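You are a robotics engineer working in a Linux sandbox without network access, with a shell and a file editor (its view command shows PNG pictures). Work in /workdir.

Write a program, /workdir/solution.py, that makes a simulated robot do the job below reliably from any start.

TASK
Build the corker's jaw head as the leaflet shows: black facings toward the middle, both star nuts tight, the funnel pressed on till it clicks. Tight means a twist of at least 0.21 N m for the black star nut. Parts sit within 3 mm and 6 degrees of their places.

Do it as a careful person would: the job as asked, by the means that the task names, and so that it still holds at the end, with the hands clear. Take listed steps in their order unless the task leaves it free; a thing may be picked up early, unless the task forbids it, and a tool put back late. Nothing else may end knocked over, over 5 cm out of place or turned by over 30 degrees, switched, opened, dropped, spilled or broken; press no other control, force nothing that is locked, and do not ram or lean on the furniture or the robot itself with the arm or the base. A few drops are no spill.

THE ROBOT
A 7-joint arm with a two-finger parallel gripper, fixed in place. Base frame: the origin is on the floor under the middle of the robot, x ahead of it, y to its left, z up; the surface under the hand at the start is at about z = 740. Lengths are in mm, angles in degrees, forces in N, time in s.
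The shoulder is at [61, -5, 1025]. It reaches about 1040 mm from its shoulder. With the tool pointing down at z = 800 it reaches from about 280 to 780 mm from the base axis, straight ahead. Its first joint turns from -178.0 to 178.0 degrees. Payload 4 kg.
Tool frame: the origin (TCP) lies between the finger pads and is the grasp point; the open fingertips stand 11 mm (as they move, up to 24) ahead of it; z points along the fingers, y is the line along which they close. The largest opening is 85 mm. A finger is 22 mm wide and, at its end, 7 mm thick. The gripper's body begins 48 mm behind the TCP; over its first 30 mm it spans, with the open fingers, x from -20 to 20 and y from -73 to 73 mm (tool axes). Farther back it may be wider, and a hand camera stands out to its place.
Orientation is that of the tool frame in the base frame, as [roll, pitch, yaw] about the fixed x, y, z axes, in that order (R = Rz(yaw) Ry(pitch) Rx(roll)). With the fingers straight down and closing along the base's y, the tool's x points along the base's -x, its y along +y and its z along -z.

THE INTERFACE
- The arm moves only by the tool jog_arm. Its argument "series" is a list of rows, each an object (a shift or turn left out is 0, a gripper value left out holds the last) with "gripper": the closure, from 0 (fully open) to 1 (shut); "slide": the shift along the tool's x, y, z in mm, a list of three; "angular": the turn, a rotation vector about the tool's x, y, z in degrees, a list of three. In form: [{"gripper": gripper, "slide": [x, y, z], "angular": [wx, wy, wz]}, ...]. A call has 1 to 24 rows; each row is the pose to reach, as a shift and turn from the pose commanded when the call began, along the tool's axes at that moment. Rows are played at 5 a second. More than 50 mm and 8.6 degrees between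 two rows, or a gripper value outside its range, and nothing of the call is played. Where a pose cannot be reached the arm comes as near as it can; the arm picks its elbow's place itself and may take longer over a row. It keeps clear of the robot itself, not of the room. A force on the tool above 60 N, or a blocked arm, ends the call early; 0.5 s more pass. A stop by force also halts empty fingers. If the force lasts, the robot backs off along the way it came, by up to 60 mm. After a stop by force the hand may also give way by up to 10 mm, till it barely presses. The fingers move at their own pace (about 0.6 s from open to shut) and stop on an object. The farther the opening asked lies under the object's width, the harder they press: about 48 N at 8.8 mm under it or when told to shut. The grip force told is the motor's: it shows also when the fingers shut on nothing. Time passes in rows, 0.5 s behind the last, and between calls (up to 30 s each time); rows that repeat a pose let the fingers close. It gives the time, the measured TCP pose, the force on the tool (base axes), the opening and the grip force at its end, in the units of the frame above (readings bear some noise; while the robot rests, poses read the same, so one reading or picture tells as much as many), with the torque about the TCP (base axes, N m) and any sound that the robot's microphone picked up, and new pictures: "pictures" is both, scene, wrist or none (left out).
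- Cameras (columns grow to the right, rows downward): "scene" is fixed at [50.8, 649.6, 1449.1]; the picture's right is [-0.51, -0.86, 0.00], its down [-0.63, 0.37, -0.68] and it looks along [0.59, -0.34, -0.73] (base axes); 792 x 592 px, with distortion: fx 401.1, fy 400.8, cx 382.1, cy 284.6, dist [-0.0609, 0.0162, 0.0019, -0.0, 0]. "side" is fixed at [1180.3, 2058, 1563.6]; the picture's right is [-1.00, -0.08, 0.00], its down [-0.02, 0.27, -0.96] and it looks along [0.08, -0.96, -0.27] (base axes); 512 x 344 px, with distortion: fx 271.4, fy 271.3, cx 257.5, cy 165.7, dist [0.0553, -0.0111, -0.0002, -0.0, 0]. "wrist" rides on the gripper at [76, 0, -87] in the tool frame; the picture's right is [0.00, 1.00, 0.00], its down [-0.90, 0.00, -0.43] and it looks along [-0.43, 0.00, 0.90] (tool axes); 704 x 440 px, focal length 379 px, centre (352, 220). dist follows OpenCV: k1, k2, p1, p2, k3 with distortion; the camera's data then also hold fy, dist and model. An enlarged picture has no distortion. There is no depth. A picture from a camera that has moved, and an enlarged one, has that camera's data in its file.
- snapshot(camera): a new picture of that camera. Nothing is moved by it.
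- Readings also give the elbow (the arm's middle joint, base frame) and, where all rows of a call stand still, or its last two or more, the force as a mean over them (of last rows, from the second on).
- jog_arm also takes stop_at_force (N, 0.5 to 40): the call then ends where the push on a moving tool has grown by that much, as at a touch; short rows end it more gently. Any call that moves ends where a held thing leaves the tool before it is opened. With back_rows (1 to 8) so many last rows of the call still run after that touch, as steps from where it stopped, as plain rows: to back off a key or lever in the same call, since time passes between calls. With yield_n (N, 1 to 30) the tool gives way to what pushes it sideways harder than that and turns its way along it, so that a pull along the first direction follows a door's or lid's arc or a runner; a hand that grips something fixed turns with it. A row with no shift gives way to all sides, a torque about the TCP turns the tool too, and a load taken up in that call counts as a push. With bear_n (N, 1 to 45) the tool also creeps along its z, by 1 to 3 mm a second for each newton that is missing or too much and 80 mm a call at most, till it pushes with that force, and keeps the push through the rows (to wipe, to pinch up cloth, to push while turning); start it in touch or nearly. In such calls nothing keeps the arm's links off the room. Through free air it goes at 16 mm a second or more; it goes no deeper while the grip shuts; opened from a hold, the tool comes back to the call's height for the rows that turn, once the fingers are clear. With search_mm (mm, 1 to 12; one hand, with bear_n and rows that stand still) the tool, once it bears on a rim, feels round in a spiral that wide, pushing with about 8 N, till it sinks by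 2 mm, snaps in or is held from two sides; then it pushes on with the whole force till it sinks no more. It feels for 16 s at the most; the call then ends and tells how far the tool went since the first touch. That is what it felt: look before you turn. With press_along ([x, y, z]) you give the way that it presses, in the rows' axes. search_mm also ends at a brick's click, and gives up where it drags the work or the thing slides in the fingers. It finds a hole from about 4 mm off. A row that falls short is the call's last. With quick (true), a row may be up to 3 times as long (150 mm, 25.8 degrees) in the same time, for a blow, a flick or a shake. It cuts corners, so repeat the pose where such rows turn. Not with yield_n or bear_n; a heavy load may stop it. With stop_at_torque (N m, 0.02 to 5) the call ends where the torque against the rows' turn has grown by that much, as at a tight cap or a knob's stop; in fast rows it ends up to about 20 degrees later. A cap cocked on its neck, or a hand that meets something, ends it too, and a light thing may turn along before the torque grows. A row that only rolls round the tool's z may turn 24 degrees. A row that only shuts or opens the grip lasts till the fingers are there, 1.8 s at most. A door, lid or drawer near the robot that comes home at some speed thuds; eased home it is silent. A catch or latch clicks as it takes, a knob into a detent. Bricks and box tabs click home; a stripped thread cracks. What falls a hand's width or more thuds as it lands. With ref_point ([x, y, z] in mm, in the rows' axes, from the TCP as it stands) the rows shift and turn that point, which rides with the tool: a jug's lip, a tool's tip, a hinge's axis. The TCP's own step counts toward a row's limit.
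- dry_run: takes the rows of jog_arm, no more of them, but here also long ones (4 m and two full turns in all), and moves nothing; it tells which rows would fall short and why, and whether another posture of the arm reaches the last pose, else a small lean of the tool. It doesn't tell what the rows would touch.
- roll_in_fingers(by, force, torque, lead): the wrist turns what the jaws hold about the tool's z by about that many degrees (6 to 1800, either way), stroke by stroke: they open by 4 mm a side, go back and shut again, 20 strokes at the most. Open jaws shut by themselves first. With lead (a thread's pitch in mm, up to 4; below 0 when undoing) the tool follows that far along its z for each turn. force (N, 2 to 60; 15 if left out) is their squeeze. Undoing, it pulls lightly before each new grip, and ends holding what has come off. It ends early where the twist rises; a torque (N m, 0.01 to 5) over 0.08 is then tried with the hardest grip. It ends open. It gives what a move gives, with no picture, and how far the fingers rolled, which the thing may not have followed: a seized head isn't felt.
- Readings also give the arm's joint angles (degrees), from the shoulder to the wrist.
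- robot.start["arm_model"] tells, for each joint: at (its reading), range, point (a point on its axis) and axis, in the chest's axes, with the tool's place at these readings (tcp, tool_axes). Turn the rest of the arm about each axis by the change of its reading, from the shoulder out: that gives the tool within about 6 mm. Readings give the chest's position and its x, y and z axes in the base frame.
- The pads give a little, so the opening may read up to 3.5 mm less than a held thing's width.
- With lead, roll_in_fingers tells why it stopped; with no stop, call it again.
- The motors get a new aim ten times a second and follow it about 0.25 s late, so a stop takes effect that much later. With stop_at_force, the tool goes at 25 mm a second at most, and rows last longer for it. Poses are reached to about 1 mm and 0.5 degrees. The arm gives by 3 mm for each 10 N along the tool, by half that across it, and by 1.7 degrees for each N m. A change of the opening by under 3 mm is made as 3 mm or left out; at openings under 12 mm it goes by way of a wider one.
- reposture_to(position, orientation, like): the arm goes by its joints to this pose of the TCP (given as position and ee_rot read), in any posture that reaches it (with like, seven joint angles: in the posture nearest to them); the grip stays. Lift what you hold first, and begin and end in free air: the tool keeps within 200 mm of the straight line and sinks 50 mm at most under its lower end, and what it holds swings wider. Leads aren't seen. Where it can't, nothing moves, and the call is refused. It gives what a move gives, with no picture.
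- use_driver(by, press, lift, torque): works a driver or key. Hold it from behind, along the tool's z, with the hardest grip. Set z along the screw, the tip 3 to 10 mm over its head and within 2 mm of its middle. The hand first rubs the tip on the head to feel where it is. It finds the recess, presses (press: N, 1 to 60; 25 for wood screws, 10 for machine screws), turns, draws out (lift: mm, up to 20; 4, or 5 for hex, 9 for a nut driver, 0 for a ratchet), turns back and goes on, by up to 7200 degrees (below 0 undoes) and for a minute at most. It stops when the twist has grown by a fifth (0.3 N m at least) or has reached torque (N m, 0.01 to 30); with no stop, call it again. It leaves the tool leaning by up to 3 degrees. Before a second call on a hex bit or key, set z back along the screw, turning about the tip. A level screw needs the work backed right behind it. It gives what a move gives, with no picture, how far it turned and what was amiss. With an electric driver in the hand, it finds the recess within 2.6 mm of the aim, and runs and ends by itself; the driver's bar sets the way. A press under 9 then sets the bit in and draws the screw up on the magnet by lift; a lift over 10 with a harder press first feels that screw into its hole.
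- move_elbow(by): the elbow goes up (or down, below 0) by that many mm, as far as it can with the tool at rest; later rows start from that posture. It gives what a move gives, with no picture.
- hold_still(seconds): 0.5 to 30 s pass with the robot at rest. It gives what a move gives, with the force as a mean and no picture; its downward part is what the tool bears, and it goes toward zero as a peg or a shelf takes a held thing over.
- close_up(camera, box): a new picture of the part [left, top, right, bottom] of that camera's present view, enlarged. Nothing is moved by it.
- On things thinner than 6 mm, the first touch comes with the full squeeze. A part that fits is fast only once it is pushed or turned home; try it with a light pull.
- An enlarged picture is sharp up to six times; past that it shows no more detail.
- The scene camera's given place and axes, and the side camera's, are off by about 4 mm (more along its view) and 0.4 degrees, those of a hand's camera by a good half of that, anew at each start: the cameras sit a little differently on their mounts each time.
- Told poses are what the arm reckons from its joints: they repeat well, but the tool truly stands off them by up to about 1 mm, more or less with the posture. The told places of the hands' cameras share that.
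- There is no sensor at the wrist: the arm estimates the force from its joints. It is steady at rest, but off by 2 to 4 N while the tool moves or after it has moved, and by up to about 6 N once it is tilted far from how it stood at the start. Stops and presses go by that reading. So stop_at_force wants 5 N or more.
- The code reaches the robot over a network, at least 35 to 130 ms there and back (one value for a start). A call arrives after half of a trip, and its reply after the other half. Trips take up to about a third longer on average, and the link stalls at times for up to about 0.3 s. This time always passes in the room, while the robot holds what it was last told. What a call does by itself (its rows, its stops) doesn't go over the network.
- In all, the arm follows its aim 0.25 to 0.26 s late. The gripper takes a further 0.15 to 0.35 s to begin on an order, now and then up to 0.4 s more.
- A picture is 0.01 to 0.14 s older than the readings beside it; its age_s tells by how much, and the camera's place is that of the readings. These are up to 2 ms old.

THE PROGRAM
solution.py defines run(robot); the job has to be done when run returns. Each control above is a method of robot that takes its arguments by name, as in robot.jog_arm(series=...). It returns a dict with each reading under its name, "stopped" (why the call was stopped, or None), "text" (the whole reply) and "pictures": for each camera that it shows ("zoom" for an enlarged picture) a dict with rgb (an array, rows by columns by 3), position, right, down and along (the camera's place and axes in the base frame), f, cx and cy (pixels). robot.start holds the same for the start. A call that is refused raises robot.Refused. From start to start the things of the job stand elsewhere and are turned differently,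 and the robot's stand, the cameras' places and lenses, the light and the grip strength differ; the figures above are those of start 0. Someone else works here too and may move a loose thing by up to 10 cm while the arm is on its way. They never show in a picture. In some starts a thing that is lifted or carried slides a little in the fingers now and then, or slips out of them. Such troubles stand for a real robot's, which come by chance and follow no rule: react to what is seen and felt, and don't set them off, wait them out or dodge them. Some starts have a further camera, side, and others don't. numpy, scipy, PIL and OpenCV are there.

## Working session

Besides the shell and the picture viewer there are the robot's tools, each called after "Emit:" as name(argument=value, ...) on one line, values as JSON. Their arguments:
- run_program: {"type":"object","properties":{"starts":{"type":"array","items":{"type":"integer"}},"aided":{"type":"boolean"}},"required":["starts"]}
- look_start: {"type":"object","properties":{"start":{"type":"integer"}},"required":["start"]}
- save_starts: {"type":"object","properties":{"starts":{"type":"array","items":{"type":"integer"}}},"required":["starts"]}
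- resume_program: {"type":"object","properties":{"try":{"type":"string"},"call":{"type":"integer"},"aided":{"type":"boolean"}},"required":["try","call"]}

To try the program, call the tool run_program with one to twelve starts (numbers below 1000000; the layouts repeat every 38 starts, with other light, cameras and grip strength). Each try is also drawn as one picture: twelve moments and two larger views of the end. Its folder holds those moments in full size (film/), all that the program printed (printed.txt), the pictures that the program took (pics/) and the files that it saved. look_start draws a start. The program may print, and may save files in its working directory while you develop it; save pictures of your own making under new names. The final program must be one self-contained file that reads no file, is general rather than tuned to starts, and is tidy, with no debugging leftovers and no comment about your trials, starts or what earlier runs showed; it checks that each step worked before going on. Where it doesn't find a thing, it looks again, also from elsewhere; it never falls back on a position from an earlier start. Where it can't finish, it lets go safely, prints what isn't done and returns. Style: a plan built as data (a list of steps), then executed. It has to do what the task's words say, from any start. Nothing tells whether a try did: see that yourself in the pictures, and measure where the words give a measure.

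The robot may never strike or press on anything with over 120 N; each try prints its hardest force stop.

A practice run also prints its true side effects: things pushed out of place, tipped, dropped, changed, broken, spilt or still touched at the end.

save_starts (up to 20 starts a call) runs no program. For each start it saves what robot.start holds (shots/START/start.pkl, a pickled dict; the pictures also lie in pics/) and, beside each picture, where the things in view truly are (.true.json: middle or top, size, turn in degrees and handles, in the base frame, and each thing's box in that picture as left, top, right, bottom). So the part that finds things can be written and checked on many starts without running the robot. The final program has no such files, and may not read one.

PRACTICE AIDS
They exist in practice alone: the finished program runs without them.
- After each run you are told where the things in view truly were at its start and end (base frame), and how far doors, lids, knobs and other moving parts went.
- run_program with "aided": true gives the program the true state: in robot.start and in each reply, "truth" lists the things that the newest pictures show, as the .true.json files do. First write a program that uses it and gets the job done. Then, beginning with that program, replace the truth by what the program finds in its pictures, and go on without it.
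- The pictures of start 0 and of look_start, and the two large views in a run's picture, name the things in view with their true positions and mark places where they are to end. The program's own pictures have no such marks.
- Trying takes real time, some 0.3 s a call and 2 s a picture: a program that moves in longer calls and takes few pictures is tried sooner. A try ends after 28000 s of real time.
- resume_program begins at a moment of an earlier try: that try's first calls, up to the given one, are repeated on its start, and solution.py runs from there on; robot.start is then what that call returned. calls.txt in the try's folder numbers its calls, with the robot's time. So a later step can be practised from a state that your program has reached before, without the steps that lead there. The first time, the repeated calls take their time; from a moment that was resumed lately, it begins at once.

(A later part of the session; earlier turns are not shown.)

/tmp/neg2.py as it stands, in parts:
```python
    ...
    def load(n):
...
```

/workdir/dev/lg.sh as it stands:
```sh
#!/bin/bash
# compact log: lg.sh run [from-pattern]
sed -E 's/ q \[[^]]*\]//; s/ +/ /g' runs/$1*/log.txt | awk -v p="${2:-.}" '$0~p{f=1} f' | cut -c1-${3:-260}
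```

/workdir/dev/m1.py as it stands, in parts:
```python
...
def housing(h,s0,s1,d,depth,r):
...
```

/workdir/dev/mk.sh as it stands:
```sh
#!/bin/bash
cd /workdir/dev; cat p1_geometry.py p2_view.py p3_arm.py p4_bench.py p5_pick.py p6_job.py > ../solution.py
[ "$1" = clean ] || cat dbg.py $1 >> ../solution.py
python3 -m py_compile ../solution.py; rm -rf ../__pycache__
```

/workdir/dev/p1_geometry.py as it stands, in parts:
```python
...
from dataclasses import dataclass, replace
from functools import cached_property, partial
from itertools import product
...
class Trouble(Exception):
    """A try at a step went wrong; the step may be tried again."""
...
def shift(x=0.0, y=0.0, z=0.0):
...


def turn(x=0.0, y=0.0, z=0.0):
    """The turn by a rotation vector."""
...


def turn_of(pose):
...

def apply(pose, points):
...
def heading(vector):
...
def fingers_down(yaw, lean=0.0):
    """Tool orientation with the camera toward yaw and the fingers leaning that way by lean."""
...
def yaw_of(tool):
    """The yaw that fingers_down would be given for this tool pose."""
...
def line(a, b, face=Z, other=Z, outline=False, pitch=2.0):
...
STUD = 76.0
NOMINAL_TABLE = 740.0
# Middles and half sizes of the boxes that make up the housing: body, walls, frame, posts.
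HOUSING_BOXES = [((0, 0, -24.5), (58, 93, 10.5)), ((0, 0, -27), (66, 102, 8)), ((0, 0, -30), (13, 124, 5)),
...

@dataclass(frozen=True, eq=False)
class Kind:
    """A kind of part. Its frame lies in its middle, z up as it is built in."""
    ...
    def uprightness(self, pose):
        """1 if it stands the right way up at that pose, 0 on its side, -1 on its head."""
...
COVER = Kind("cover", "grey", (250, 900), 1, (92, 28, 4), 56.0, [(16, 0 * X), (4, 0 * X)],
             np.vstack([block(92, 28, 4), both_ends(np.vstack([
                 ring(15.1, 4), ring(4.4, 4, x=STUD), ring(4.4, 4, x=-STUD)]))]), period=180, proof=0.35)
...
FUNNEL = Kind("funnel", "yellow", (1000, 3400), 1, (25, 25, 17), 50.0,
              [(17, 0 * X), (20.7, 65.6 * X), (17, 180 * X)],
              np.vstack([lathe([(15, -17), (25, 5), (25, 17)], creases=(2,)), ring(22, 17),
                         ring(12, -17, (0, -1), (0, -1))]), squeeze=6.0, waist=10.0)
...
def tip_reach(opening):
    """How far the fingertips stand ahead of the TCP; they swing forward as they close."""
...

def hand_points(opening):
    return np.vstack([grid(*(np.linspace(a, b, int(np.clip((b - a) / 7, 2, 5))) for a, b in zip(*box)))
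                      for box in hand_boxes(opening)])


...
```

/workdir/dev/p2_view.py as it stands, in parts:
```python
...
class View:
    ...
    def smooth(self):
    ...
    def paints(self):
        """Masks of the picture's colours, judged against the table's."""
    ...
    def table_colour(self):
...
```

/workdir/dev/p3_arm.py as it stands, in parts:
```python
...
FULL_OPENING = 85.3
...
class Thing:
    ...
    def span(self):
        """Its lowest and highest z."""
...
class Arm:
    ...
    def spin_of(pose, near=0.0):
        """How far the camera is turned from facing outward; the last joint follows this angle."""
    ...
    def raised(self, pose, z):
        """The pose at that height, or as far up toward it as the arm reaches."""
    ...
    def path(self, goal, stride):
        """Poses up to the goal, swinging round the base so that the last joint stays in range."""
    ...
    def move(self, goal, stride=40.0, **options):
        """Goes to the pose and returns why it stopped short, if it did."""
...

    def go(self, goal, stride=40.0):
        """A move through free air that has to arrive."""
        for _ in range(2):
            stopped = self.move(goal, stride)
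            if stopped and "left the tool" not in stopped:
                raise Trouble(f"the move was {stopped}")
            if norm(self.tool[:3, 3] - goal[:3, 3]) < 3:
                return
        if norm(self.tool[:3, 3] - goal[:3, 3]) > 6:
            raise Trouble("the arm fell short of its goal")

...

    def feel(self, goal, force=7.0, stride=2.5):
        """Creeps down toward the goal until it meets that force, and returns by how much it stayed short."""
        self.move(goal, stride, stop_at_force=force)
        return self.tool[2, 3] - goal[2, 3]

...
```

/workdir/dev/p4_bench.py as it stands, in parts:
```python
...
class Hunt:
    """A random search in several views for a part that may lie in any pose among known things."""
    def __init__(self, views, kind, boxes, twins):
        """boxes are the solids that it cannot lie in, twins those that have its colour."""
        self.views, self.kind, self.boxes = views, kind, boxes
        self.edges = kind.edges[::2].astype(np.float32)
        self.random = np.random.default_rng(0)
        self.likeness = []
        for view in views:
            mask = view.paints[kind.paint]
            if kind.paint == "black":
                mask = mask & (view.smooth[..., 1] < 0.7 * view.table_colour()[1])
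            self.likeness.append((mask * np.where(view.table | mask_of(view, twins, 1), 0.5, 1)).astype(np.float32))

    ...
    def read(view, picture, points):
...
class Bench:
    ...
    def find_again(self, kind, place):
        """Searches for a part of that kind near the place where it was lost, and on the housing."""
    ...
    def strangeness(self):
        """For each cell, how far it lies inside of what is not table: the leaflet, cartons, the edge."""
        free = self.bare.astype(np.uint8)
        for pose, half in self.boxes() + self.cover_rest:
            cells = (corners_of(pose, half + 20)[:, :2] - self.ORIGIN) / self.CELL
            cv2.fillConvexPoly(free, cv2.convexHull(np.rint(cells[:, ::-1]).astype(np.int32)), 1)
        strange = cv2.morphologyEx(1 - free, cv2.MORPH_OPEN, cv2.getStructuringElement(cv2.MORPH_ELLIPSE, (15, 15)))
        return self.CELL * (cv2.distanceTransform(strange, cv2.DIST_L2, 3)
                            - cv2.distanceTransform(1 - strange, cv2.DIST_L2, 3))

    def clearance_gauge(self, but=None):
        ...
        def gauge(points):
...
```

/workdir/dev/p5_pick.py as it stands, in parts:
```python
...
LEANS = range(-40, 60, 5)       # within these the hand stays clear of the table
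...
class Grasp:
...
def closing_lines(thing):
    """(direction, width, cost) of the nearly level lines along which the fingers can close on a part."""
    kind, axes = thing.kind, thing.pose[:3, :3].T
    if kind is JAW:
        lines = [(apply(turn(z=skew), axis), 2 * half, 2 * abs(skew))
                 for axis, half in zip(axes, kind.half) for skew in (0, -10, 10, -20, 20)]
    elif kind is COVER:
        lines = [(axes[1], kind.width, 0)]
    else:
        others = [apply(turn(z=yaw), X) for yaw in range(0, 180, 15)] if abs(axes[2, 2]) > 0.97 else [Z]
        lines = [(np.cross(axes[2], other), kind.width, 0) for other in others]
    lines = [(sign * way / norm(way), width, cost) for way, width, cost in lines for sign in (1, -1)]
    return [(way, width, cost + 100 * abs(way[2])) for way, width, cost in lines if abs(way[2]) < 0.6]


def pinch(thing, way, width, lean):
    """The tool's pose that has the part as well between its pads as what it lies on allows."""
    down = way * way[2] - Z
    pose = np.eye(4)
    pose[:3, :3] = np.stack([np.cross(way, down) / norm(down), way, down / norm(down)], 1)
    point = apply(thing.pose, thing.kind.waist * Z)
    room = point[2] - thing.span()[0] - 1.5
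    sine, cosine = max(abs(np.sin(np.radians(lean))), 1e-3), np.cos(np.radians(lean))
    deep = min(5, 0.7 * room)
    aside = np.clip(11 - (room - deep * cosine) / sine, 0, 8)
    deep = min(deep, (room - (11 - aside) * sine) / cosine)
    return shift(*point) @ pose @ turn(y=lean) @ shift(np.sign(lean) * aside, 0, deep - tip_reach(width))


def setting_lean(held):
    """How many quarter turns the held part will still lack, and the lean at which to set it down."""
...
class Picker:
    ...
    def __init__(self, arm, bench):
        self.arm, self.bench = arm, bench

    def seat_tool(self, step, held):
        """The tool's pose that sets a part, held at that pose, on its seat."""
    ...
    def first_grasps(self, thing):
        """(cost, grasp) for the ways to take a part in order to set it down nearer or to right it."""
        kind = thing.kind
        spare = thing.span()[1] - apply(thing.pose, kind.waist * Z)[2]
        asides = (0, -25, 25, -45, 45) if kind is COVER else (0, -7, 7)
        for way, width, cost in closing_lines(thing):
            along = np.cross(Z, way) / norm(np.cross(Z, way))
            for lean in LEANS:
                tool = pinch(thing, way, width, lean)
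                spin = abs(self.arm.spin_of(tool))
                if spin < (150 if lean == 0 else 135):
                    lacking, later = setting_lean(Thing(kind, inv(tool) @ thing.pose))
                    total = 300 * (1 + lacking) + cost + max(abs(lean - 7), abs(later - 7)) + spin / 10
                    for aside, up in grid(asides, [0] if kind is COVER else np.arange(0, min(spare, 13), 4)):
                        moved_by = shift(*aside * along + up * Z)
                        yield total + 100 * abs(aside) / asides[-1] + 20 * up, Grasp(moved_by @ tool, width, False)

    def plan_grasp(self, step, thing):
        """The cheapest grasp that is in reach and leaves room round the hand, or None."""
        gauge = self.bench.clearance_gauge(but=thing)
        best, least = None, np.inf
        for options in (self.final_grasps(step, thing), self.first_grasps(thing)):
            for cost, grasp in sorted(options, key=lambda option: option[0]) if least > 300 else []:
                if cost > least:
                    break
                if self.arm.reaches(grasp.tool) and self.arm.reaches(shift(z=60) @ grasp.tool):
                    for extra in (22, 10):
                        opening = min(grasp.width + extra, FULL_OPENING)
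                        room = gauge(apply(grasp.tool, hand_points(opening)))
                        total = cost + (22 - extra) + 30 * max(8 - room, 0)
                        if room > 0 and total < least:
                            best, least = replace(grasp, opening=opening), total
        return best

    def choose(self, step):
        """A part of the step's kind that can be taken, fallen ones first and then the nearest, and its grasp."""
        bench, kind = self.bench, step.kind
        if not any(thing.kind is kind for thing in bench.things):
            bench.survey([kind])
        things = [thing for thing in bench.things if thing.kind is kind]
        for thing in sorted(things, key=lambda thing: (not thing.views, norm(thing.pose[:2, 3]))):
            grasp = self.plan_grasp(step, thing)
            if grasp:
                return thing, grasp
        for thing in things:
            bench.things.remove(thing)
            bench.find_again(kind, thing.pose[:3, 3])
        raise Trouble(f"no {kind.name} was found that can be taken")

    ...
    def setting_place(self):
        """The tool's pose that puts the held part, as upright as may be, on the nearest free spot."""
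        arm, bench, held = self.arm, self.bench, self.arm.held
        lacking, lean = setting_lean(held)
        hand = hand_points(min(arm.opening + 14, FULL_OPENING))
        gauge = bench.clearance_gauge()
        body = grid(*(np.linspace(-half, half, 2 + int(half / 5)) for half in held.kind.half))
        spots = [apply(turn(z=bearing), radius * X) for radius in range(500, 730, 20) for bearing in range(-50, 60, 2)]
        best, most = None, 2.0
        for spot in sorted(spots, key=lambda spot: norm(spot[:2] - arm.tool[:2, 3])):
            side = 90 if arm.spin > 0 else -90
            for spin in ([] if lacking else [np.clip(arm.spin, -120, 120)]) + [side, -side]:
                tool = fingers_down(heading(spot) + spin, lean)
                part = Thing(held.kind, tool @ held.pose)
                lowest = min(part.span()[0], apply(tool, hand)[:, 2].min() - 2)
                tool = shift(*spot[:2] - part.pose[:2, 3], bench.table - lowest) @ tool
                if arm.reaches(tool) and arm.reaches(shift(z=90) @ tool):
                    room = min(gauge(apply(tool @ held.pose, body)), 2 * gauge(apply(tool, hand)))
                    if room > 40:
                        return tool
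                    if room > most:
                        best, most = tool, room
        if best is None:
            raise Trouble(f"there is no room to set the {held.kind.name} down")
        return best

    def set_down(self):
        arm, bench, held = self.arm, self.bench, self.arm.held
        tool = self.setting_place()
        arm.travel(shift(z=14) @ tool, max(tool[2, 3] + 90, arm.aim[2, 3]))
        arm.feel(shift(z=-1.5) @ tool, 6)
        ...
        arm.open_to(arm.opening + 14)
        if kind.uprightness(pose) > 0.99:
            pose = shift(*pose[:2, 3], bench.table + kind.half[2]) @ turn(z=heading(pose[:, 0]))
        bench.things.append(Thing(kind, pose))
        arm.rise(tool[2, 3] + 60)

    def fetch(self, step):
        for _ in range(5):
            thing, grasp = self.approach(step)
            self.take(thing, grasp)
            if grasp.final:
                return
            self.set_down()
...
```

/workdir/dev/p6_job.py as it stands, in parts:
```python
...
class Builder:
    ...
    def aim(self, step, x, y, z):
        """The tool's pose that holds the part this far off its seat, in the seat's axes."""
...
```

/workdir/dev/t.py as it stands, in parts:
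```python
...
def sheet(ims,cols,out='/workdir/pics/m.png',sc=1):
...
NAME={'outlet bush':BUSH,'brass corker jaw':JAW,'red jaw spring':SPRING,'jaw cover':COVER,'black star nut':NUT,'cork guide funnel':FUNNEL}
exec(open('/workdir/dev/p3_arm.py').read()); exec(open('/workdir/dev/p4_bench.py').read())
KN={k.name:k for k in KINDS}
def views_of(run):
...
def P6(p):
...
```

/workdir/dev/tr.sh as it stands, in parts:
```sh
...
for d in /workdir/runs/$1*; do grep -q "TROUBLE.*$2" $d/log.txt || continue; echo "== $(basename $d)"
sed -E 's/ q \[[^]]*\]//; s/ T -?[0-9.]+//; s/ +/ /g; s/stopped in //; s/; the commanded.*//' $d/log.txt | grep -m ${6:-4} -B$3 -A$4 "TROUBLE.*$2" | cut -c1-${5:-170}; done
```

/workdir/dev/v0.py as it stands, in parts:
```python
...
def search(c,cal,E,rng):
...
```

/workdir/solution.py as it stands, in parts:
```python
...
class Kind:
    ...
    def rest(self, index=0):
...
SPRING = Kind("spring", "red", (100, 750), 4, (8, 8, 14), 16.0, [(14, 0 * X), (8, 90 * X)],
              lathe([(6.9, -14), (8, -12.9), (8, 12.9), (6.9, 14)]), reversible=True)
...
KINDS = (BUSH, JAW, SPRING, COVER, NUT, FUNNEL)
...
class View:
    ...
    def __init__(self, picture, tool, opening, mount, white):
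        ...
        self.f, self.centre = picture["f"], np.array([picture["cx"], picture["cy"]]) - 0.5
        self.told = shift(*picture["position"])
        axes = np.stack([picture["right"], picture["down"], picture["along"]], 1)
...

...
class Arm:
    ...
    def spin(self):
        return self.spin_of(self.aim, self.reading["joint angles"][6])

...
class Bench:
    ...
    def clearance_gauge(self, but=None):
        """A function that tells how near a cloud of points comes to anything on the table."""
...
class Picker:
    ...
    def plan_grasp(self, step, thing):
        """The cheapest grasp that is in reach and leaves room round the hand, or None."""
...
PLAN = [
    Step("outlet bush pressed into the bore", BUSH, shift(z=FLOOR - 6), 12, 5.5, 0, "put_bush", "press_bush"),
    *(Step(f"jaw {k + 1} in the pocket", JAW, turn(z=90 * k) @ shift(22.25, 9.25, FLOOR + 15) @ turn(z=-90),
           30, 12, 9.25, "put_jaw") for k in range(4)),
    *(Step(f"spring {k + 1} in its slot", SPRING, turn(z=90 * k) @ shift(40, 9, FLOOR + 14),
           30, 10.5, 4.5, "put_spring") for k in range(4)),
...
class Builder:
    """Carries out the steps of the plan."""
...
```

```bash
cd /workdir && f() { sed -E 's/T -?[0-9.]+ //' | cut -c1-${1:-170}; }; echo --18; dev/lg.sh 023_start18 "TROUBLE 54" 200 | grep -E "ref|seated|hunt|plan_grasp" | head -8 | f; echo --40; grep -A14 "TROUBLE 144" runs/023_start40/log.txt | grep -v "  fit" | f 200;  grep -A4 "TROUBLE 157" runs/023_start40/log.txt | f 200; grep -B3 "TROUBLE 157" runs/023_start40/log.txt | f 400; echo --41; grep -B3 "TROUBLE 218" runs/023_start41/log.txt | f 300; echo --42; dev/lg.sh 023_start42 "TROUBLE 257" 200 | grep -vE "^ fit.* 0\.[0-5]" | head -18 | f 150
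```

```text
--18
 ref v58 [ 3.11 -0.08 3.27] [ 0. 0. -0.] 0.55
 seated False
 hunt outlet bush v64 v66 v68 [568.7 176.3 792.9 98. 26.2] 0.27 5
 hunt outlet bush v74 v76 v78 [574.9 204.9 759. 117.5 69.2] 0.28 6
 plan_grasp None
 plan_grasp None
 ref v169 [ 3.29 -0.38 3.53] [ 0. 0. -0.] 0.53
 seated False
--40
TROUBLE 144 DROP jaw at [49. -2.]
   . 145 jog_ 2  [660.0, 51.0, 899.2] [-179.9, -0.3, -19.1] F [-0.6, -0.2, -1.2] w 8.7 0.0 t 199 q [17, 48, 28, 64, -21, 72, -10] 
STEP jaw 3 in the pocket 1
   . 146 jog_ 3  [625.6, 44.3, 929.5] [-180.0, -4.3, 4.4] F [0.3, 0.2, -0.2] w 8.7 0.2 t 200 q [17, 38, 23, 76, -16, 64, 12] 
   . 147 jog_ 1  [626.1, 44.7, 929.9] [179.7, -4.1, 4.4] F [0.0, 0.0, -1.2] w 84.9 0.1 t 202 q [18, 38, 24, 76, -16, 64, 12] 
   . 149 jog_ 16  [650.0, 48.2, 905.0] [-179.7, -0.3, 124.4] F [-1.8, 1.1, 0.7] w 84.9 0.0 t 206 q [2, 45, -4, 64, 3, 70, 117] 
   . 151 jog_ 16  [650.1, 48.5, 903.8] [179.7, 0.4, 4.2] F [-1.1, 1.0, 0.3] w 84.9 0.0 t 209 q [15, 46, 23, 65, -17, 72, 10] 
   . 153 jog_ 15  [649.9, 48.5, 904.6] [179.7, 0.1, -115.7] F [-0.3, 0.0, 2.2] w 84.9 0.0 t 213 q [27, 51, 51, 66, -38, 78, -96] 
  hunt jaw v150 v152 v154 [753.3  56.5 755.7   4.4 178.5] 0.5 6
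  regroup False
  plan_grasp G[749.   65.1 769.5 113.4 145. ] w44 o54 False
   . 155 jog_ 24  [693.9, 56.6, 887.0] [179.3, 15.6, -11.3] F [0.7, -0.2, 1.4] w 53.9 0.0 t 223 q [3, 76, 25, 2, -28, 117, -15] out of reach, approached as far as the arm can: row 14 (row 14: joint 4,
   . 156 jog_ 6  [692.2, 53.7, 886.2] [178.7, 15.7, -9.7] F [-0.9, -0.5, 2.1] w 53.9 0.1 t 224 q [4, 75, 26, 3, -28, 117, -13] out of reach, approached as far as the arm can: row 1 (row 1: joint 4, 6 
   . 157 jog_ 13  [692.4, 53.3, 885.7] [178.7, 15.6, -5.9] F [-1.5, 0.3, 0.9] w 53.9 0.2 t 225 q [4, 76, 26, 2, -27, 117, -9] out of reach, approached as far as the arm can: row 1 (row 1: joint 4, 6 a
TROUBLE 157 the arm fell short of its goal
TROUBLE 157 the arm fell short of its goal
STEP jaw 3 in the pocket 2
  regroup False
  plan_grasp G[749.   65.1 769.5 113.4 145. ] w44 o54 False
   . 158 jog_ 16  [691.6, 54.0, 884.8] [178.7, 15.7, -3.9] F [-0.5, -1.4, -0.6] w 53.9 0.1 t 226 q [4, 76, 26, 2, -27, 117, -7] out of reach, approached as far as the arm can: row 1 (row 1: joint 4, 6
   . 155 jog_ 24  [693.9, 56.6, 887.0] [179.3, 15.6, -11.3] F [0.7, -0.2, 1.4] w 53.9 0.0 t 223 q [3, 76, 25, 2, -28, 117, -15] out of reach, approached as far as the arm can: row 14 (row 14: joint 4, 6 at its end (1 is at the shoulder); short by 2
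   . 156 jog_ 6  [692.2, 53.7, 886.2] [178.7, 15.7, -9.7] F [-0.9, -0.5, 2.1] w 53.9 0.1 t 224 q [4, 75, 26, 3, -28, 117, -13] out of reach, approached as far as the arm can: row 1 (row 1: joint 4, 6 at its end (1 is at the shoulder); short by 3.0
   . 157 jog_ 13  [692.4, 53.3, 885.7] [178.7, 15.6, -5.9] F [-1.5, 0.3, 0.9] w 53.9 0.2 t 225 q [4, 76, 26, 2, -27, 117, -9] out of reach, approached as far as the arm can: row 1 (row 1: joint 4, 6 at its end (1 is at the shoulder); short by 4.0
TROUBLE 157 the arm fell short of its goal
--41
   . 216 jog_ 1  [596.9, 149.6, 867.3] [-179.9, 0.1, -89.7] F [1.6, 0.2, 1.8] w 40.3 0.1 t 279 q [46, 56, 65, 79, -51, 76, -69] 
   . 217 jog_ 13  [803.6, 473.4, 855.5] [-179.8, -34.5, 5.1] F [-0.1, -0.2, -0.3] w 40.3 0.1 t 283 q [40, 82, 64, 2, -44, 68, -35] out of reach, approached as far as the arm can: row 13 (row 13: joint 4 at its end (1 is at the shoulder); short by 12.0
   . 218 jog_ 1  [804.6, 475.9, 855.2] [-179.7, -34.5, 6.0] F [0.2, 0.8, 0.1] w 40.3 0.2 t 284 q [39, 82, 63, 1, -45, 67, -34] out of reach, approached as far as the arm can: row 1 (row 1: joint 4 at its end (1 is at the shoulder); short by 6.0 mm
TROUBLE 218 the arm fell short of its goal
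--42
TROUBLE 257 the spring slipped out of the fingers
 . 258 jog_ 2 [591.6, -129.9, 899.1] [179.9, 0.3, 52.7] F [1.0, -0.6, -0.5] w 7.7 0.0 t 363 
STEP spring 4 in its slot 1
 . 259 jog_ 9 [564.9, -120.4, 929.7] [-179.9, -0.1, -12.1] F [0.0, -0.4, -0.2] w 7.7 0.1 t 366 
 . 260 jog_ 1 [565.8, -119.8, 929.6] [-179.9, -0.1, -12.1] F [0.3, -0.7, -0.1] w 85.1 0.1 t 367 
 fit v262 spring [ 611.3 -115.8 747.7 41.2 90. ] 1.0
 regroup False
 plan_grasp None
 . 263 jog_ 1 [581.8, -109.4, 929.1] [180.0, -0.1, -10.8] F [0.8, -0.4, -0.5] w 85.1 0.0 t 369 
 fit v265 spring [ 611.2 -115.8 747.7 -138.9 90. ] 1.0
TROUBLE 265 no spring was found that can be taken
 . 266 jog_ 2 [582.1, -109.9, 960.4] [-179.9, -0.2, -10.8] F [0.0, -0.3, -0.5] w 85.1 0.0 t 371 
STEP spring 4 in its slot 2
 regroup False
 plan_grasp None
 . 267 jog_ 1 [581.4, -110.7, 929.4] [-179.9, 0.1, -10.7] F [0.7, -1.6, -0.3] w 85.1 0.1 t 372 
 fit v269 spring [ 611.1 -115.8 747.7 41.1 90. ] 1.0
TROUBLE 269 no spring was found that can be taken
```

```bash
cd /workdir && dev/lg.sh 023_start39 "TROUBLE 386" 200 | grep -E "hunt|plan_grasp|setting_place|TROUBLE|fit.* (0\.[6-9]|1\.0)|w [0-9.]+ [23][0-9]\..*" | grep -vE "jog_ ([2-9]|[0-9][0-9]) " | head -24 | sed -E 's/T -?[0-9.]+ //' | cut -c1-130; python3 - <<'E'
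import json
V=json.load(open('/workdir/runs/023_start39/views.json'))
for v in V:
    if 386<v['n']<470: print(v['n'],[t[1:] for t in v['truth'] if 'nut' in t[0] and t[2]>-240], end='; ')
E
```

```text
TROUBLE 386 DROP star nut at [ 27. -28.]
 hunt star nut v393 v395 v397 [736.3 -44.7 749.3 43.7 179. ] 0.73 5
 plan_grasp G[735.2 -39.4 772.1 105.6 145. ] w30.0 o52 False
 . 403 jog_ 1 [735.1, -39.9, 771.3] [-179.5, 35.7, 106.0] F [-0.5, -1.1, 2.0] w 29.6 37.2 t 568 
 setting_place [ 610.8 -109.1 763.6 82. 124.7]
 . 405 jog_ 1 [734.8, -40.2, 853.6] [-179.4, 35.6, 106.0] F [-1.3, 0.2, 1.4] w 29.6 36.8 t 570 
 plan_grasp G[614.2 -85.7 776. 82.1 175. ] w30.0 o52 False
 fit v414 star nut [614.7 -85.9 757.7 -8.6 90. ] 0.78
 . 417 jog_ 1 [615.3, -86.1, 776.3] [-179.9, -5.0, 81.5] F [0.4, -1.0, 3.0] w 29.2 37.2 t 589 
 setting_place [614. -86.4 773.7 82. 175. ]
 . 420 jog_ 1 [614.0, -86.3, 862.4] [-179.9, -5.0, 82.0] F [0.1, 0.3, 1.9] w 29.2 37.2 t 593 
 plan_grasp G[615.1 -85.9 776.4 81.8 175. ] w30.0 o52 False
 fit v428 star nut [622.7 -87.1 758.1 -8.4 90. ] 0.68
 . 431 jog_ 1 [623.0, -86.9, 776.0] [-179.9, -5.1, 81.4] F [-0.7, 0.2, 2.9] w 28.7 37.4 t 609 
 setting_place [614. -86. 773. 82. 174.9]
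 . 434 jog_ 1 [614.3, -85.5, 862.9] [-179.8, -5.1, 81.9] F [-0.3, 0.3, 1.3] w 28.7 37.1 t 612 
 plan_grasp G[613.8 -85.8 776.2 82.1 175. ] w30.0 o52 False
 fit v442 star nut [614.1 -86.4 757.9 -7.6 90.1] 0.7
 . 445 jog_ 1 [614.4, -86.2, 776.2] [-179.9, -5.1, 82.4] F [0.6, 0.2, 2.6] w 28.7 36.9 t 626 
 setting_place [614. -86.1 773.4 82. 174.8]
 . 448 jog_ 1 [614.3, -85.9, 863.5] [-179.8, -5.1, 81.9] F [-2.1, -0.5, 1.9] w 28.7 36.8 t 629 
 plan_grasp G[614.1 -86.2 776.3 81.8 175. ] w30.0 o52 False
 fit v456 star nut [612.8 -86.2 758. -8.2 90.1] 0.64
 . 459 jog_ 1 [612.6, -85.6, 776.1] [179.9, -5.1, 81.9] F [-0.8, 0.5, 3.1] w 29.2 37.1 t 644 
391 [[737.0, -45.0, 748.0, 45.0, 180]]; 393 [[737.0, -45.0, 748.0, 45.0, 180]]; 395 [[737.0, -45.0, 748.0, 45.0, 180]]; 397 [[737.0, -45.0, 748.0, 45.0, 180]]; 400 [[737.0, -45.0, 748.0, 45.0, 180]]; 414 [[615.0, -87.0, 755.0, -9.0, 90]]; 428 [[623.0, -88.0, 755.0, -8.0, 90]]; 442 [[614.0, -87.0, 755.0, -8.0, 90]]; 456 [[613.0, -87.0, 755.0, -8.0, 90]]; 
```

```bash
cd /workdir && cat > /tmp/a.py <<'E'
exec(open('/workdir/dev/t.py').read())
g=views_of('023_start18'); h=views_of('023_start42'); k=views_of('023_start39')
ims=[]
for v in (g(58),h(261),k(414),k(400)):
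    ims.append(v.rgb); print([t for t in v.truth if 'bush' in t[0]])
sheet([cv2.resize(i,(704,440)) for i in ims],2,sc=0.8)
E
python3 /tmp/a.py; grep -A12 "TROUBLE 285" runs/023_start41/log.txt | cut -c1-120 | head -5;  python3 - <<'E'
import json
V=json.load(open('/workdir/runs/023_start41/views.json'))
for v in V:
    if 280<v['n']<300: print(v['n'],[t[1:] for t in v['truth'] if 'spring' in t[0] and t[5]>5], end='; ')
E
```

```text
[['outlet bush', 570.0, 100.0, 758.0, 180.0, 70]]
[['outlet bush', 571.0, 0.0, 755.0, 96.0, 3]]
[['outlet bush', 621.0, 100.0, 755.0, -124.0, 0]]
[['outlet bush', 621.0, 100.0, 755.0, -124.0, 0]]
TROUBLE 285 DROP spring at [-9. 40.]
   . 286 jog_ 2  [611.3, 194.4, 899.5] [179.8, 0.0, -90.0] F [0.5, -0.3, -0.4] T -0.07 w 7.6 0.0 t 379 q [48, 58, 70, 69
STEP spring 2 in its slot 1
   . 287 jog_ 12  [611.5, 188.9, 894.0] [180.0, 0.2, -0.1] F [1.2, 0.4, 0.7] T -0.09 w 7.6 0.1 t 382 q [43, 52, 54, 69, 
   . 288 jog_ 1  [611.5, 189.7, 859.5] [-180.0, 0.2, -0.3] F [1.6, -0.3, 1.0] T -0.05 w 7.6 0.1 t 382 q [43, 54, 52, 72,
289 [[962.0, 411.0, 8.0, 77.0, 90]]; 293 [[962.0, 411.0, 8.0, 77.0, 90]]; 294 [[962.0, 411.0, 8.0, 77.0, 90]]; 295 [[962.0, 411.0, 8.0, 77.0, 90]]; 297 [[962.0, 411.0, 8.0, 77.0, 90]]; 299 [[962.0, 411.0, 8.0, 77.0, 90]]; 
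```

View /workdir/pics/m.png

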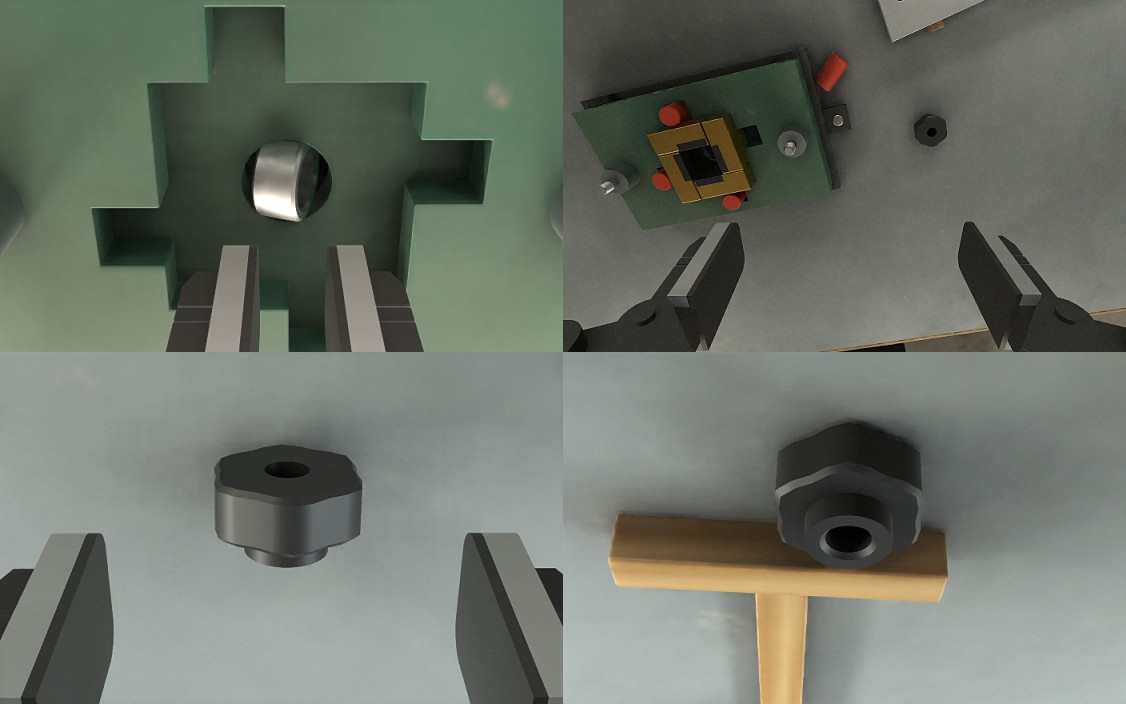

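```bash
cd /workdir && python3 - <<'E'
def sub(p, old, new):
    s=open(p).read(); assert s.count(old)==1, (p, old, s.count(old)); open(p,'w').write(s.replace(old,new))
def between(p, a, b, new):
    s=open(p).read(); i=s.index(a); j=s.index(b,i); open(p,'w').write(s[:i]+new+s[j:])
between('dev/p1_geometry.py','# Middles and half sizes','@dataclass(frozen=True, eq=False)\nclass Kind','''# Middles and half sizes of the boxes that make up the housing: floor, walls, frame, tab, post, stud.
HOUSING_BOXES = [((side * x, side * y, z), half) for side in (1, -1) for (x, y, z), half in (
    ((35, 0, -24.5), (23, 93, 10.5)), ((0, 52.5, -24.5), (58, 40.5, 10.5)),
    ((45, 0, -17.5), (13, 93, 17.5)), ((0, 62, -17.5), (58, 31, 17.5)),
    ((46, 0, -27), (20, 102, 8)), ((0, 82, -27), (66, 20, 8)), ((0, 104, -30), (13, 20, 5)),
    ((0, STUD, 8), (10, 10, 8)), ((0, STUD, 24), (4.5, 4.5, 8)))]


''')
# arm
between('dev/p3_arm.py','    def go(self, goal, stride=40.0):','    def feel(','''    def go(self, goal, stride=40.0, slack=6.0):
        """A move through free air that has to arrive."""
        for _ in range(2):
            stopped = self.move(goal, stride)
            if stopped and "left the tool" not in stopped:
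                raise Trouble(f"the move was {stopped}")
            if norm(self.tool[:3, 3] - goal[:3, 3]) < slack / 2:
                return
        if norm(self.tool[:3, 3] - goal[:3, 3]) > slack:
            raise Trouble("the arm fell short of its goal")

    def rise(self, z):
        goal = self.raised(self.aim, z)
        if goal[2, 3] > self.aim[2, 3] + 2:
            self.go(goal, stride=25, slack=25)

    def travel(self, goal, z):
        """Up to at least that height, across, and down to the goal. Where need be, the hand turns upright."""
        self.rise(z)
        over = self.raised(goal, z)
        if not all(map(self.reaches, self.path(over, 40)[:-1])):
            for pose in (self.aim, goal):
                place = apply(turn(z=heading(pose[:, 3])), (np.clip(norm(pose[:2, 3]), 480, 680), 0, 0))
                self.go(shift(*place[:2], max(z, self.aim[2, 3])) @ fingers_down(yaw_of(pose)), slack=40)
        if over[2, 3] > goal[2, 3] + 2:
            self.go(over, slack=40)
        self.go(goal)

''')
# hunt sees what hides the part
sub('dev/p4_bench.py','''        for view in views:
            mask = view.paints[kind.paint]
''','''        for view in views:
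            view.blockers = [(pose, half - 1) for pose, half in boxes]
            mask = view.paints[kind.paint]
''')
sub('dev/p4_bench.py','''            if kind.paint == "black":
                mask = mask & (view.smooth[..., 1] < 0.7 * view.table_colour()[1])
''','''            if kind.paint == "black":
                mask = mask & (view.smooth[..., 1] < 0.75 * view.table_colour()[1])
''')
# picker
between('dev/p5_pick.py','        others = [apply(turn(z=yaw), X)','    lines = [(sign * way','''        others = [apply(turn(z=yaw), X) for yaw in range(0, 180, 15)] if abs(axes[2, 2]) > 0.97 else [Z]
        lines = [(np.cross(axes[2], other), kind.width, 0) for other in others] + [(axes[2], 2 * kind.half[2], 0)]
''')
sub('dev/p5_pick.py','def pinch(thing','''def grip_top(thing, way):
    """Up to which height both fingers meet a part when they close along that line."""
    points = apply(thing.pose, thing.kind.edges[:, :3])
    return min(points[side > side.max() - 1.2, 2].max() for side in (points @ way, -points @ way))


def pinch(thing''')
between('dev/p5_pick.py','        spare = thing.span()[1]','    def plan_grasp','''        for way, width, cost in closing_lines(thing):
            along, top = np.cross(Z, way) / norm(np.cross(Z, way)), grip_top(thing, way)
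            length = np.ptp(apply(thing.pose, kind.edges[:, :3]) @ along) / 2
            shares = (0, -0.5, 0.5) if kind in (COVER, FUNNEL) else (0, -0.5, 0.5, -1, 1)
            for lean in LEANS:
                tool = pinch(thing, way, width, lean)
                spin = abs(self.arm.spin_of(tool))
                if spin < (150 if lean == 0 else 135):
                    lacking, later = setting_lean(Thing(kind, inv(tool) @ thing.pose))
                    total = 300 * (1 + lacking) + cost + max(abs(lean - 7), abs(later - 7)) + spin / 10
                    spare = top - apply(tool, tip_reach(width) * Z)[2] - 3
                    for share, up in product(shares, np.arange(0, max(spare, 1), 2.5 + spare // 12)):
                        moved_by = shift(*share * length * along + up * Z)
                        yield total + 250 * share ** 2 + 20 * up, Grasp(moved_by @ tool, width, False)

''')
between('dev/p5_pick.py','                    for extra in (22, 10):','        return best\n\n    def choose','''                    cost += 120 * sum(norm((grasp.tool - tool)[:3, 3]) + norm(turn_of(inv(tool) @ grasp.tool)) < 14
                                      for tool in self.tried)
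                    for extra in (22, 10, 6):
                        opening = min(grasp.width + extra, FULL_OPENING)
                        room = gauge(apply(grasp.tool, hand_points(opening)))
                        total = cost + 150 / extra + 30 * max(8 - room, 0)
                        if room > 0 and total < least:
                            best, least = replace(grasp, opening=opening), total
''')
sub('dev/p5_pick.py','''        self.arm, self.bench = arm, bench
''','''        self.arm, self.bench = arm, bench
        self.tried = []                 # the grasps so far; a part that is still there gets a different one
''')
sub('dev/p5_pick.py','''            if grasp:
                return thing, grasp
''','''            if grasp:
                self.tried.append(grasp.tool)
                return thing, grasp
''')
sub('dev/p5_pick.py','''                    room = min(gauge(apply(tool @ held.pose, body)), 2 * gauge(apply(tool, hand)))
''','''                    righting = [shift(*spot[:2], bench.table + 30) @ fingers_down(yaw_of(tool), lean)
                                for lean in (-50, 50) if lacking]
                    room = min(gauge(apply(tool @ held.pose, body)),
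                               *(2 * gauge(apply(pose, hand)) for pose in [tool, *righting]))
''')
between('dev/p5_pick.py','        if kind.uprightness(pose) > 0.99:','    def fetch','''        arm.rise(tool[2, 3] + 60)
        if kind.uprightness(pose) > 0.99:
            pose = shift(*pose[:2, 3], bench.table + kind.half[2]) @ turn(z=heading(pose[:, 0]))
            bench.things.append(Thing(kind, pose))
        else:
            bench.find_again(kind, pose[:3, 3])

''')
sub('dev/p1_geometry.py','from functools import cached_property, partial','from functools import cache, cached_property, partial')
sub('dev/p1_geometry.py','def hand_points(opening):','@cache\ndef hand_points(opening):')
E
cat > /tmp/a.py <<'E'
exec(open('/workdir/dev/t.py').read())
import pickle,re
def housing_of(run):
    m=re.search(r'calibrate \[([^\]]*)\]',open(f'/workdir/runs/{run}/log.txt').read()); h=np.array(m.group(1).split(),float); return shift(*h[:3])@turn(z=h[3])
for f in sorted(glob.glob('/workdir/runs/02[23]*/hunt*.pkl')):
    run=f.split('/')[-2]; d=pickle.load(open(f,'rb')); g=views_of(run); kind=KN[d['kind']]
    if len(sys.argv)>1 and sys.argv[1] not in f: continue
    if d['views'][0]>470 and '023_start38' not in f or ('022_start18' in f and d['views'][0]>340) or ('022_start16' in f and d['views'][0]>70) or ('start18' in f and '023' in f and d['views'][0]>80): continue
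    views=[g(n) for n in d['views']]; H=housing_of(run)
    boxes=[(H@shift(*m),np.array(h,float)) for m,h in HOUSING_BOXES]+d['boxes'][11:]
    t=time.time(); p,s=Hunt(views,kind,boxes,d['twins']).run(d['region'])
    name=[k for k,v in NAME.items() if v is kind][0]
    tr=min(([norm(np.array(x[1:4])-p[:3,3]),x[5]] for x in views[0].truth if x[0]==name),default=[-1,0])
    print(run,d['views'][0],kind.name,'old %.2f'%d['result'][1],'new %.2f'%s,P6(p).round(),'err %.0f tilt'%tr[0],tr[1],'%.0fs'%(time.time()-t))
E
python3 /tmp/a.py
```

```text
Traceback (most recent call last):
  File "/tmp/a.py", line 9, in <module>
    views=[g(n) for n in d['views']]; H=housing_of(run)
           ~^^^
  File "<string>", line 25, in get
IndexError: list index out of range
```

```bash
cd /workdir && ls runs/022_start13/pics/*.png | wc -l; python3 -c "
import json;print(len(json.load(open('runs/022_start13/views.json'))))"; sed -i "s/^    views=\[g(n) for n in d\['views'\]\]; H=housing_of(run)/    try: views=[g(n) for n in d['views']]; H=housing_of(run)\n    except IndexError: continue/" /tmp/a.py; sed -i "s/^    if len(sys.argv)>1/    if '022_start13' in f or '023_start41' in f and d['views'][0]>330: continue\n    if len(sys.argv)>1/" /tmp/a.py; timeout 570 python3 /tmp/a.py
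```

```text
597
594
022_start16 68 outlet bush old 0.51 new 0.71 [620.  50. 764. -26.  66.] err 1 tilt 119 7s
022_start18 311 cover old 0.17 new 0.17 [ 456.  -90.  835. -143.   87.] err 124 tilt 11 13s
022_start18 328 cover old 0.80 new 0.80 [555. -79. 763.  73.  11.] err 2 tilt 11 12s
023_start13 276 spring old 0.80 new 0.79 [ 539.   23.  789. -179.    2.] err 2 tilt 0 6s
023_start13 394 star nut old 0.30 new 0.40 [569. 104. 792. -67.  50.] err 196 tilt 41 7s
023_start13 409 star nut old 0.64 new 0.64 [530. -82. 751. -48.  46.] err 2 tilt 41 7s
023_start13 69 outlet bush old 0.54 new 0.54 [573.  95. 767. -29.   7.] err 3 tilt 180 7s
023_start16 66 outlet bush old 0.30 new 0.30 [ 676.  216.  755. -154.   90.] err 4 tilt 90 7s
023_start16 77 outlet bush old 0.32 new 0.31 [676. 216. 754.  24.  89.] err 3 tilt 90 6s
023_start18 64 outlet bush old 0.27 new 0.70 [569.  99. 759. -15.  74.] err 2 tilt 70 6s
023_start18 74 outlet bush old 0.28 new 0.66 [569.  99. 759. -11.  73.] err 1 tilt 70 6s
023_start38 239 spring old 0.79 new 0.77 [610.   8. 787. 158.  18.] err 1 tilt 16 5s
023_start38 315 spring old 0.86 new 0.86 [ 605.  -68.  789. -148.    1.] err 0 tilt 0 5s
023_start38 372 spring old 0.82 new 0.81 [603. -70. 783.  56.  86.] err 1 tilt 90 5s
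023_start38 533 star nut old 0.82 new 0.82 [557. -35. 807. -58.   1.] err 1 tilt 0 7s
023_start38 608 funnel old 0.15 new 0.16 [ 695.  -10.  757. -145.   27.] err 11 tilt 180 10s
023_start38 618 funnel old 0.36 new 0.36 [706. -11. 757.  80. 180.] err 1 tilt 180 10s
023_start39 242 spring old 0.96 new 0.96 [ 578.  134.  790. -105.    0.] err 1 tilt 0 6s
023_start39 372 star nut old 0.76 new 0.76 [ 612. -282.  750.  128.    4.] err 2 tilt 0 8s
023_start39 393 star nut old 0.73 new 0.73 [736. -45. 749.  44. 179.] err 1 tilt 180 8s
023_start39 70 outlet bush old 0.81 new 0.81 [670. 117. 781.  77.   1.] err 1 tilt 0 7s
023_start40 150 jaw old 0.50 new 0.50 [753.  57. 756.   4. 179.] err 1 tilt 180 8s
023_start41 157 jaw old 0.77 new 0.79 [612. 185. 790.  -2.   1.] err 1 tilt 0 8s
023_start41 297 spring old 0.34 new 0.32 [656. 156. 797. -60.  25.] err 23 tilt 0 6s
023_start41 310 spring old 0.41 new 0.35 [656. 156. 797.  48.  24.] err 23 tilt 0 6s
023_start42 71 outlet bush old 0.79 new 0.80 [ 518.   74.  781. -169.    2.] err 0 tilt 0 7s
```

```bash
cd /workdir && dev/mk.sh clean && cat > /tmp/cov.py <<'E'
import sys,time; sys.path.insert(0,'/workdir')
exec(open('/workdir/solution.py').read())
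class R: start={'position':[525,-138,1022],'ee_rot':[180,0,180],'width':85,'joint angles':[0]*7}
rng=np.random.default_rng(int(sys.argv[2]))
kind={k.name.split()[-1]:k for k in KINDS}[sys.argv[1]]
step=[s for s in PLAN if s.kind is kind][-1]
res=[];ts=[]
for trial in range(16):
    b=Builder(R); bench=b.bench; bench.bare[:]=True; bench.housing=shift(rng.choice([570,620]),rng.choice([0,50,100]),775)@turn(z=0)
    bench.built=PLAN[:PLAN.index(step)]
    idx=rng.integers(len(kind.rests)) if kind is not SPRING else 1
    a=rng.uniform(0,360); pose=shift(*bench.housing[:2,3],740)@shift(*apply(turn(z=a),170*X))@turn(z=rng.uniform(0,360))@kind.rest(idx)
    gauge=bench.clearance_gauge()
    while gauge(apply(pose,kind.edges[:,:3]))>1.5: pose=shift(*apply(turn(z=a),-X))@pose
    t=Thing(kind,pose); bench.things=[t]; t0=time.time(); g=b.picker.plan_grasp(step,t); ts.append(time.time()-t0)
    res.append('-' if g is None else ('F' if g.final else str(setting_lean(Thing(kind,inv(g.tool)@pose))[0])))
print(kind.name,''.join(res),'max %.0fs mean %.0fs'%(max(ts),np.mean(ts)))
E
nproc; for k in spring jaw bush nut funnel; do timeout 560 python3 /tmp/cov.py $k 1 & done; wait
```

```text
2
funnel 1F00FF12F01F10F1 max 3s mean 1s
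jaw 10100011101F10F1 max 7s mean 2s
outlet bush 1F11FFF1F1FF0100 max 15s mean 3s
spring 1110111100101011 max 8s mean 3s
star nut 1211FF21211F1101 max 9s mean 4s<string>:1105: RuntimeWarning: overflow encountered in multiply
<string>:1105: RuntimeWarning: overflow encountered in multiply
<string>:1105: RuntimeWarning: overflow encountered in multiply
<string>:1105: RuntimeWarning: overflow encountered in multiply
<string>:1105: RuntimeWarning: overflow encountered in multiply
```

```bash
cd /workdir && python3 - <<'E'
p='dev/p4_bench.py'; s=open(p).read()
old='''        return self.CELL * (cv2.distanceTransform(strange, cv2.DIST_L2, 3)
                            - cv2.distanceTransform(1 - strange, cv2.DIST_L2, 3))
'''
new='''        inside, outside = (cv2.distanceTransform(mask, cv2.DIST_L2, 3) for mask in (strange, 1 - strange))
        return self.CELL * np.clip(inside - outside, -100, 100)
'''
assert old in s; open(p,'w').write(s.replace(old,new))
E
dev/mk.sh x3.py
```

```text
(no output)
```

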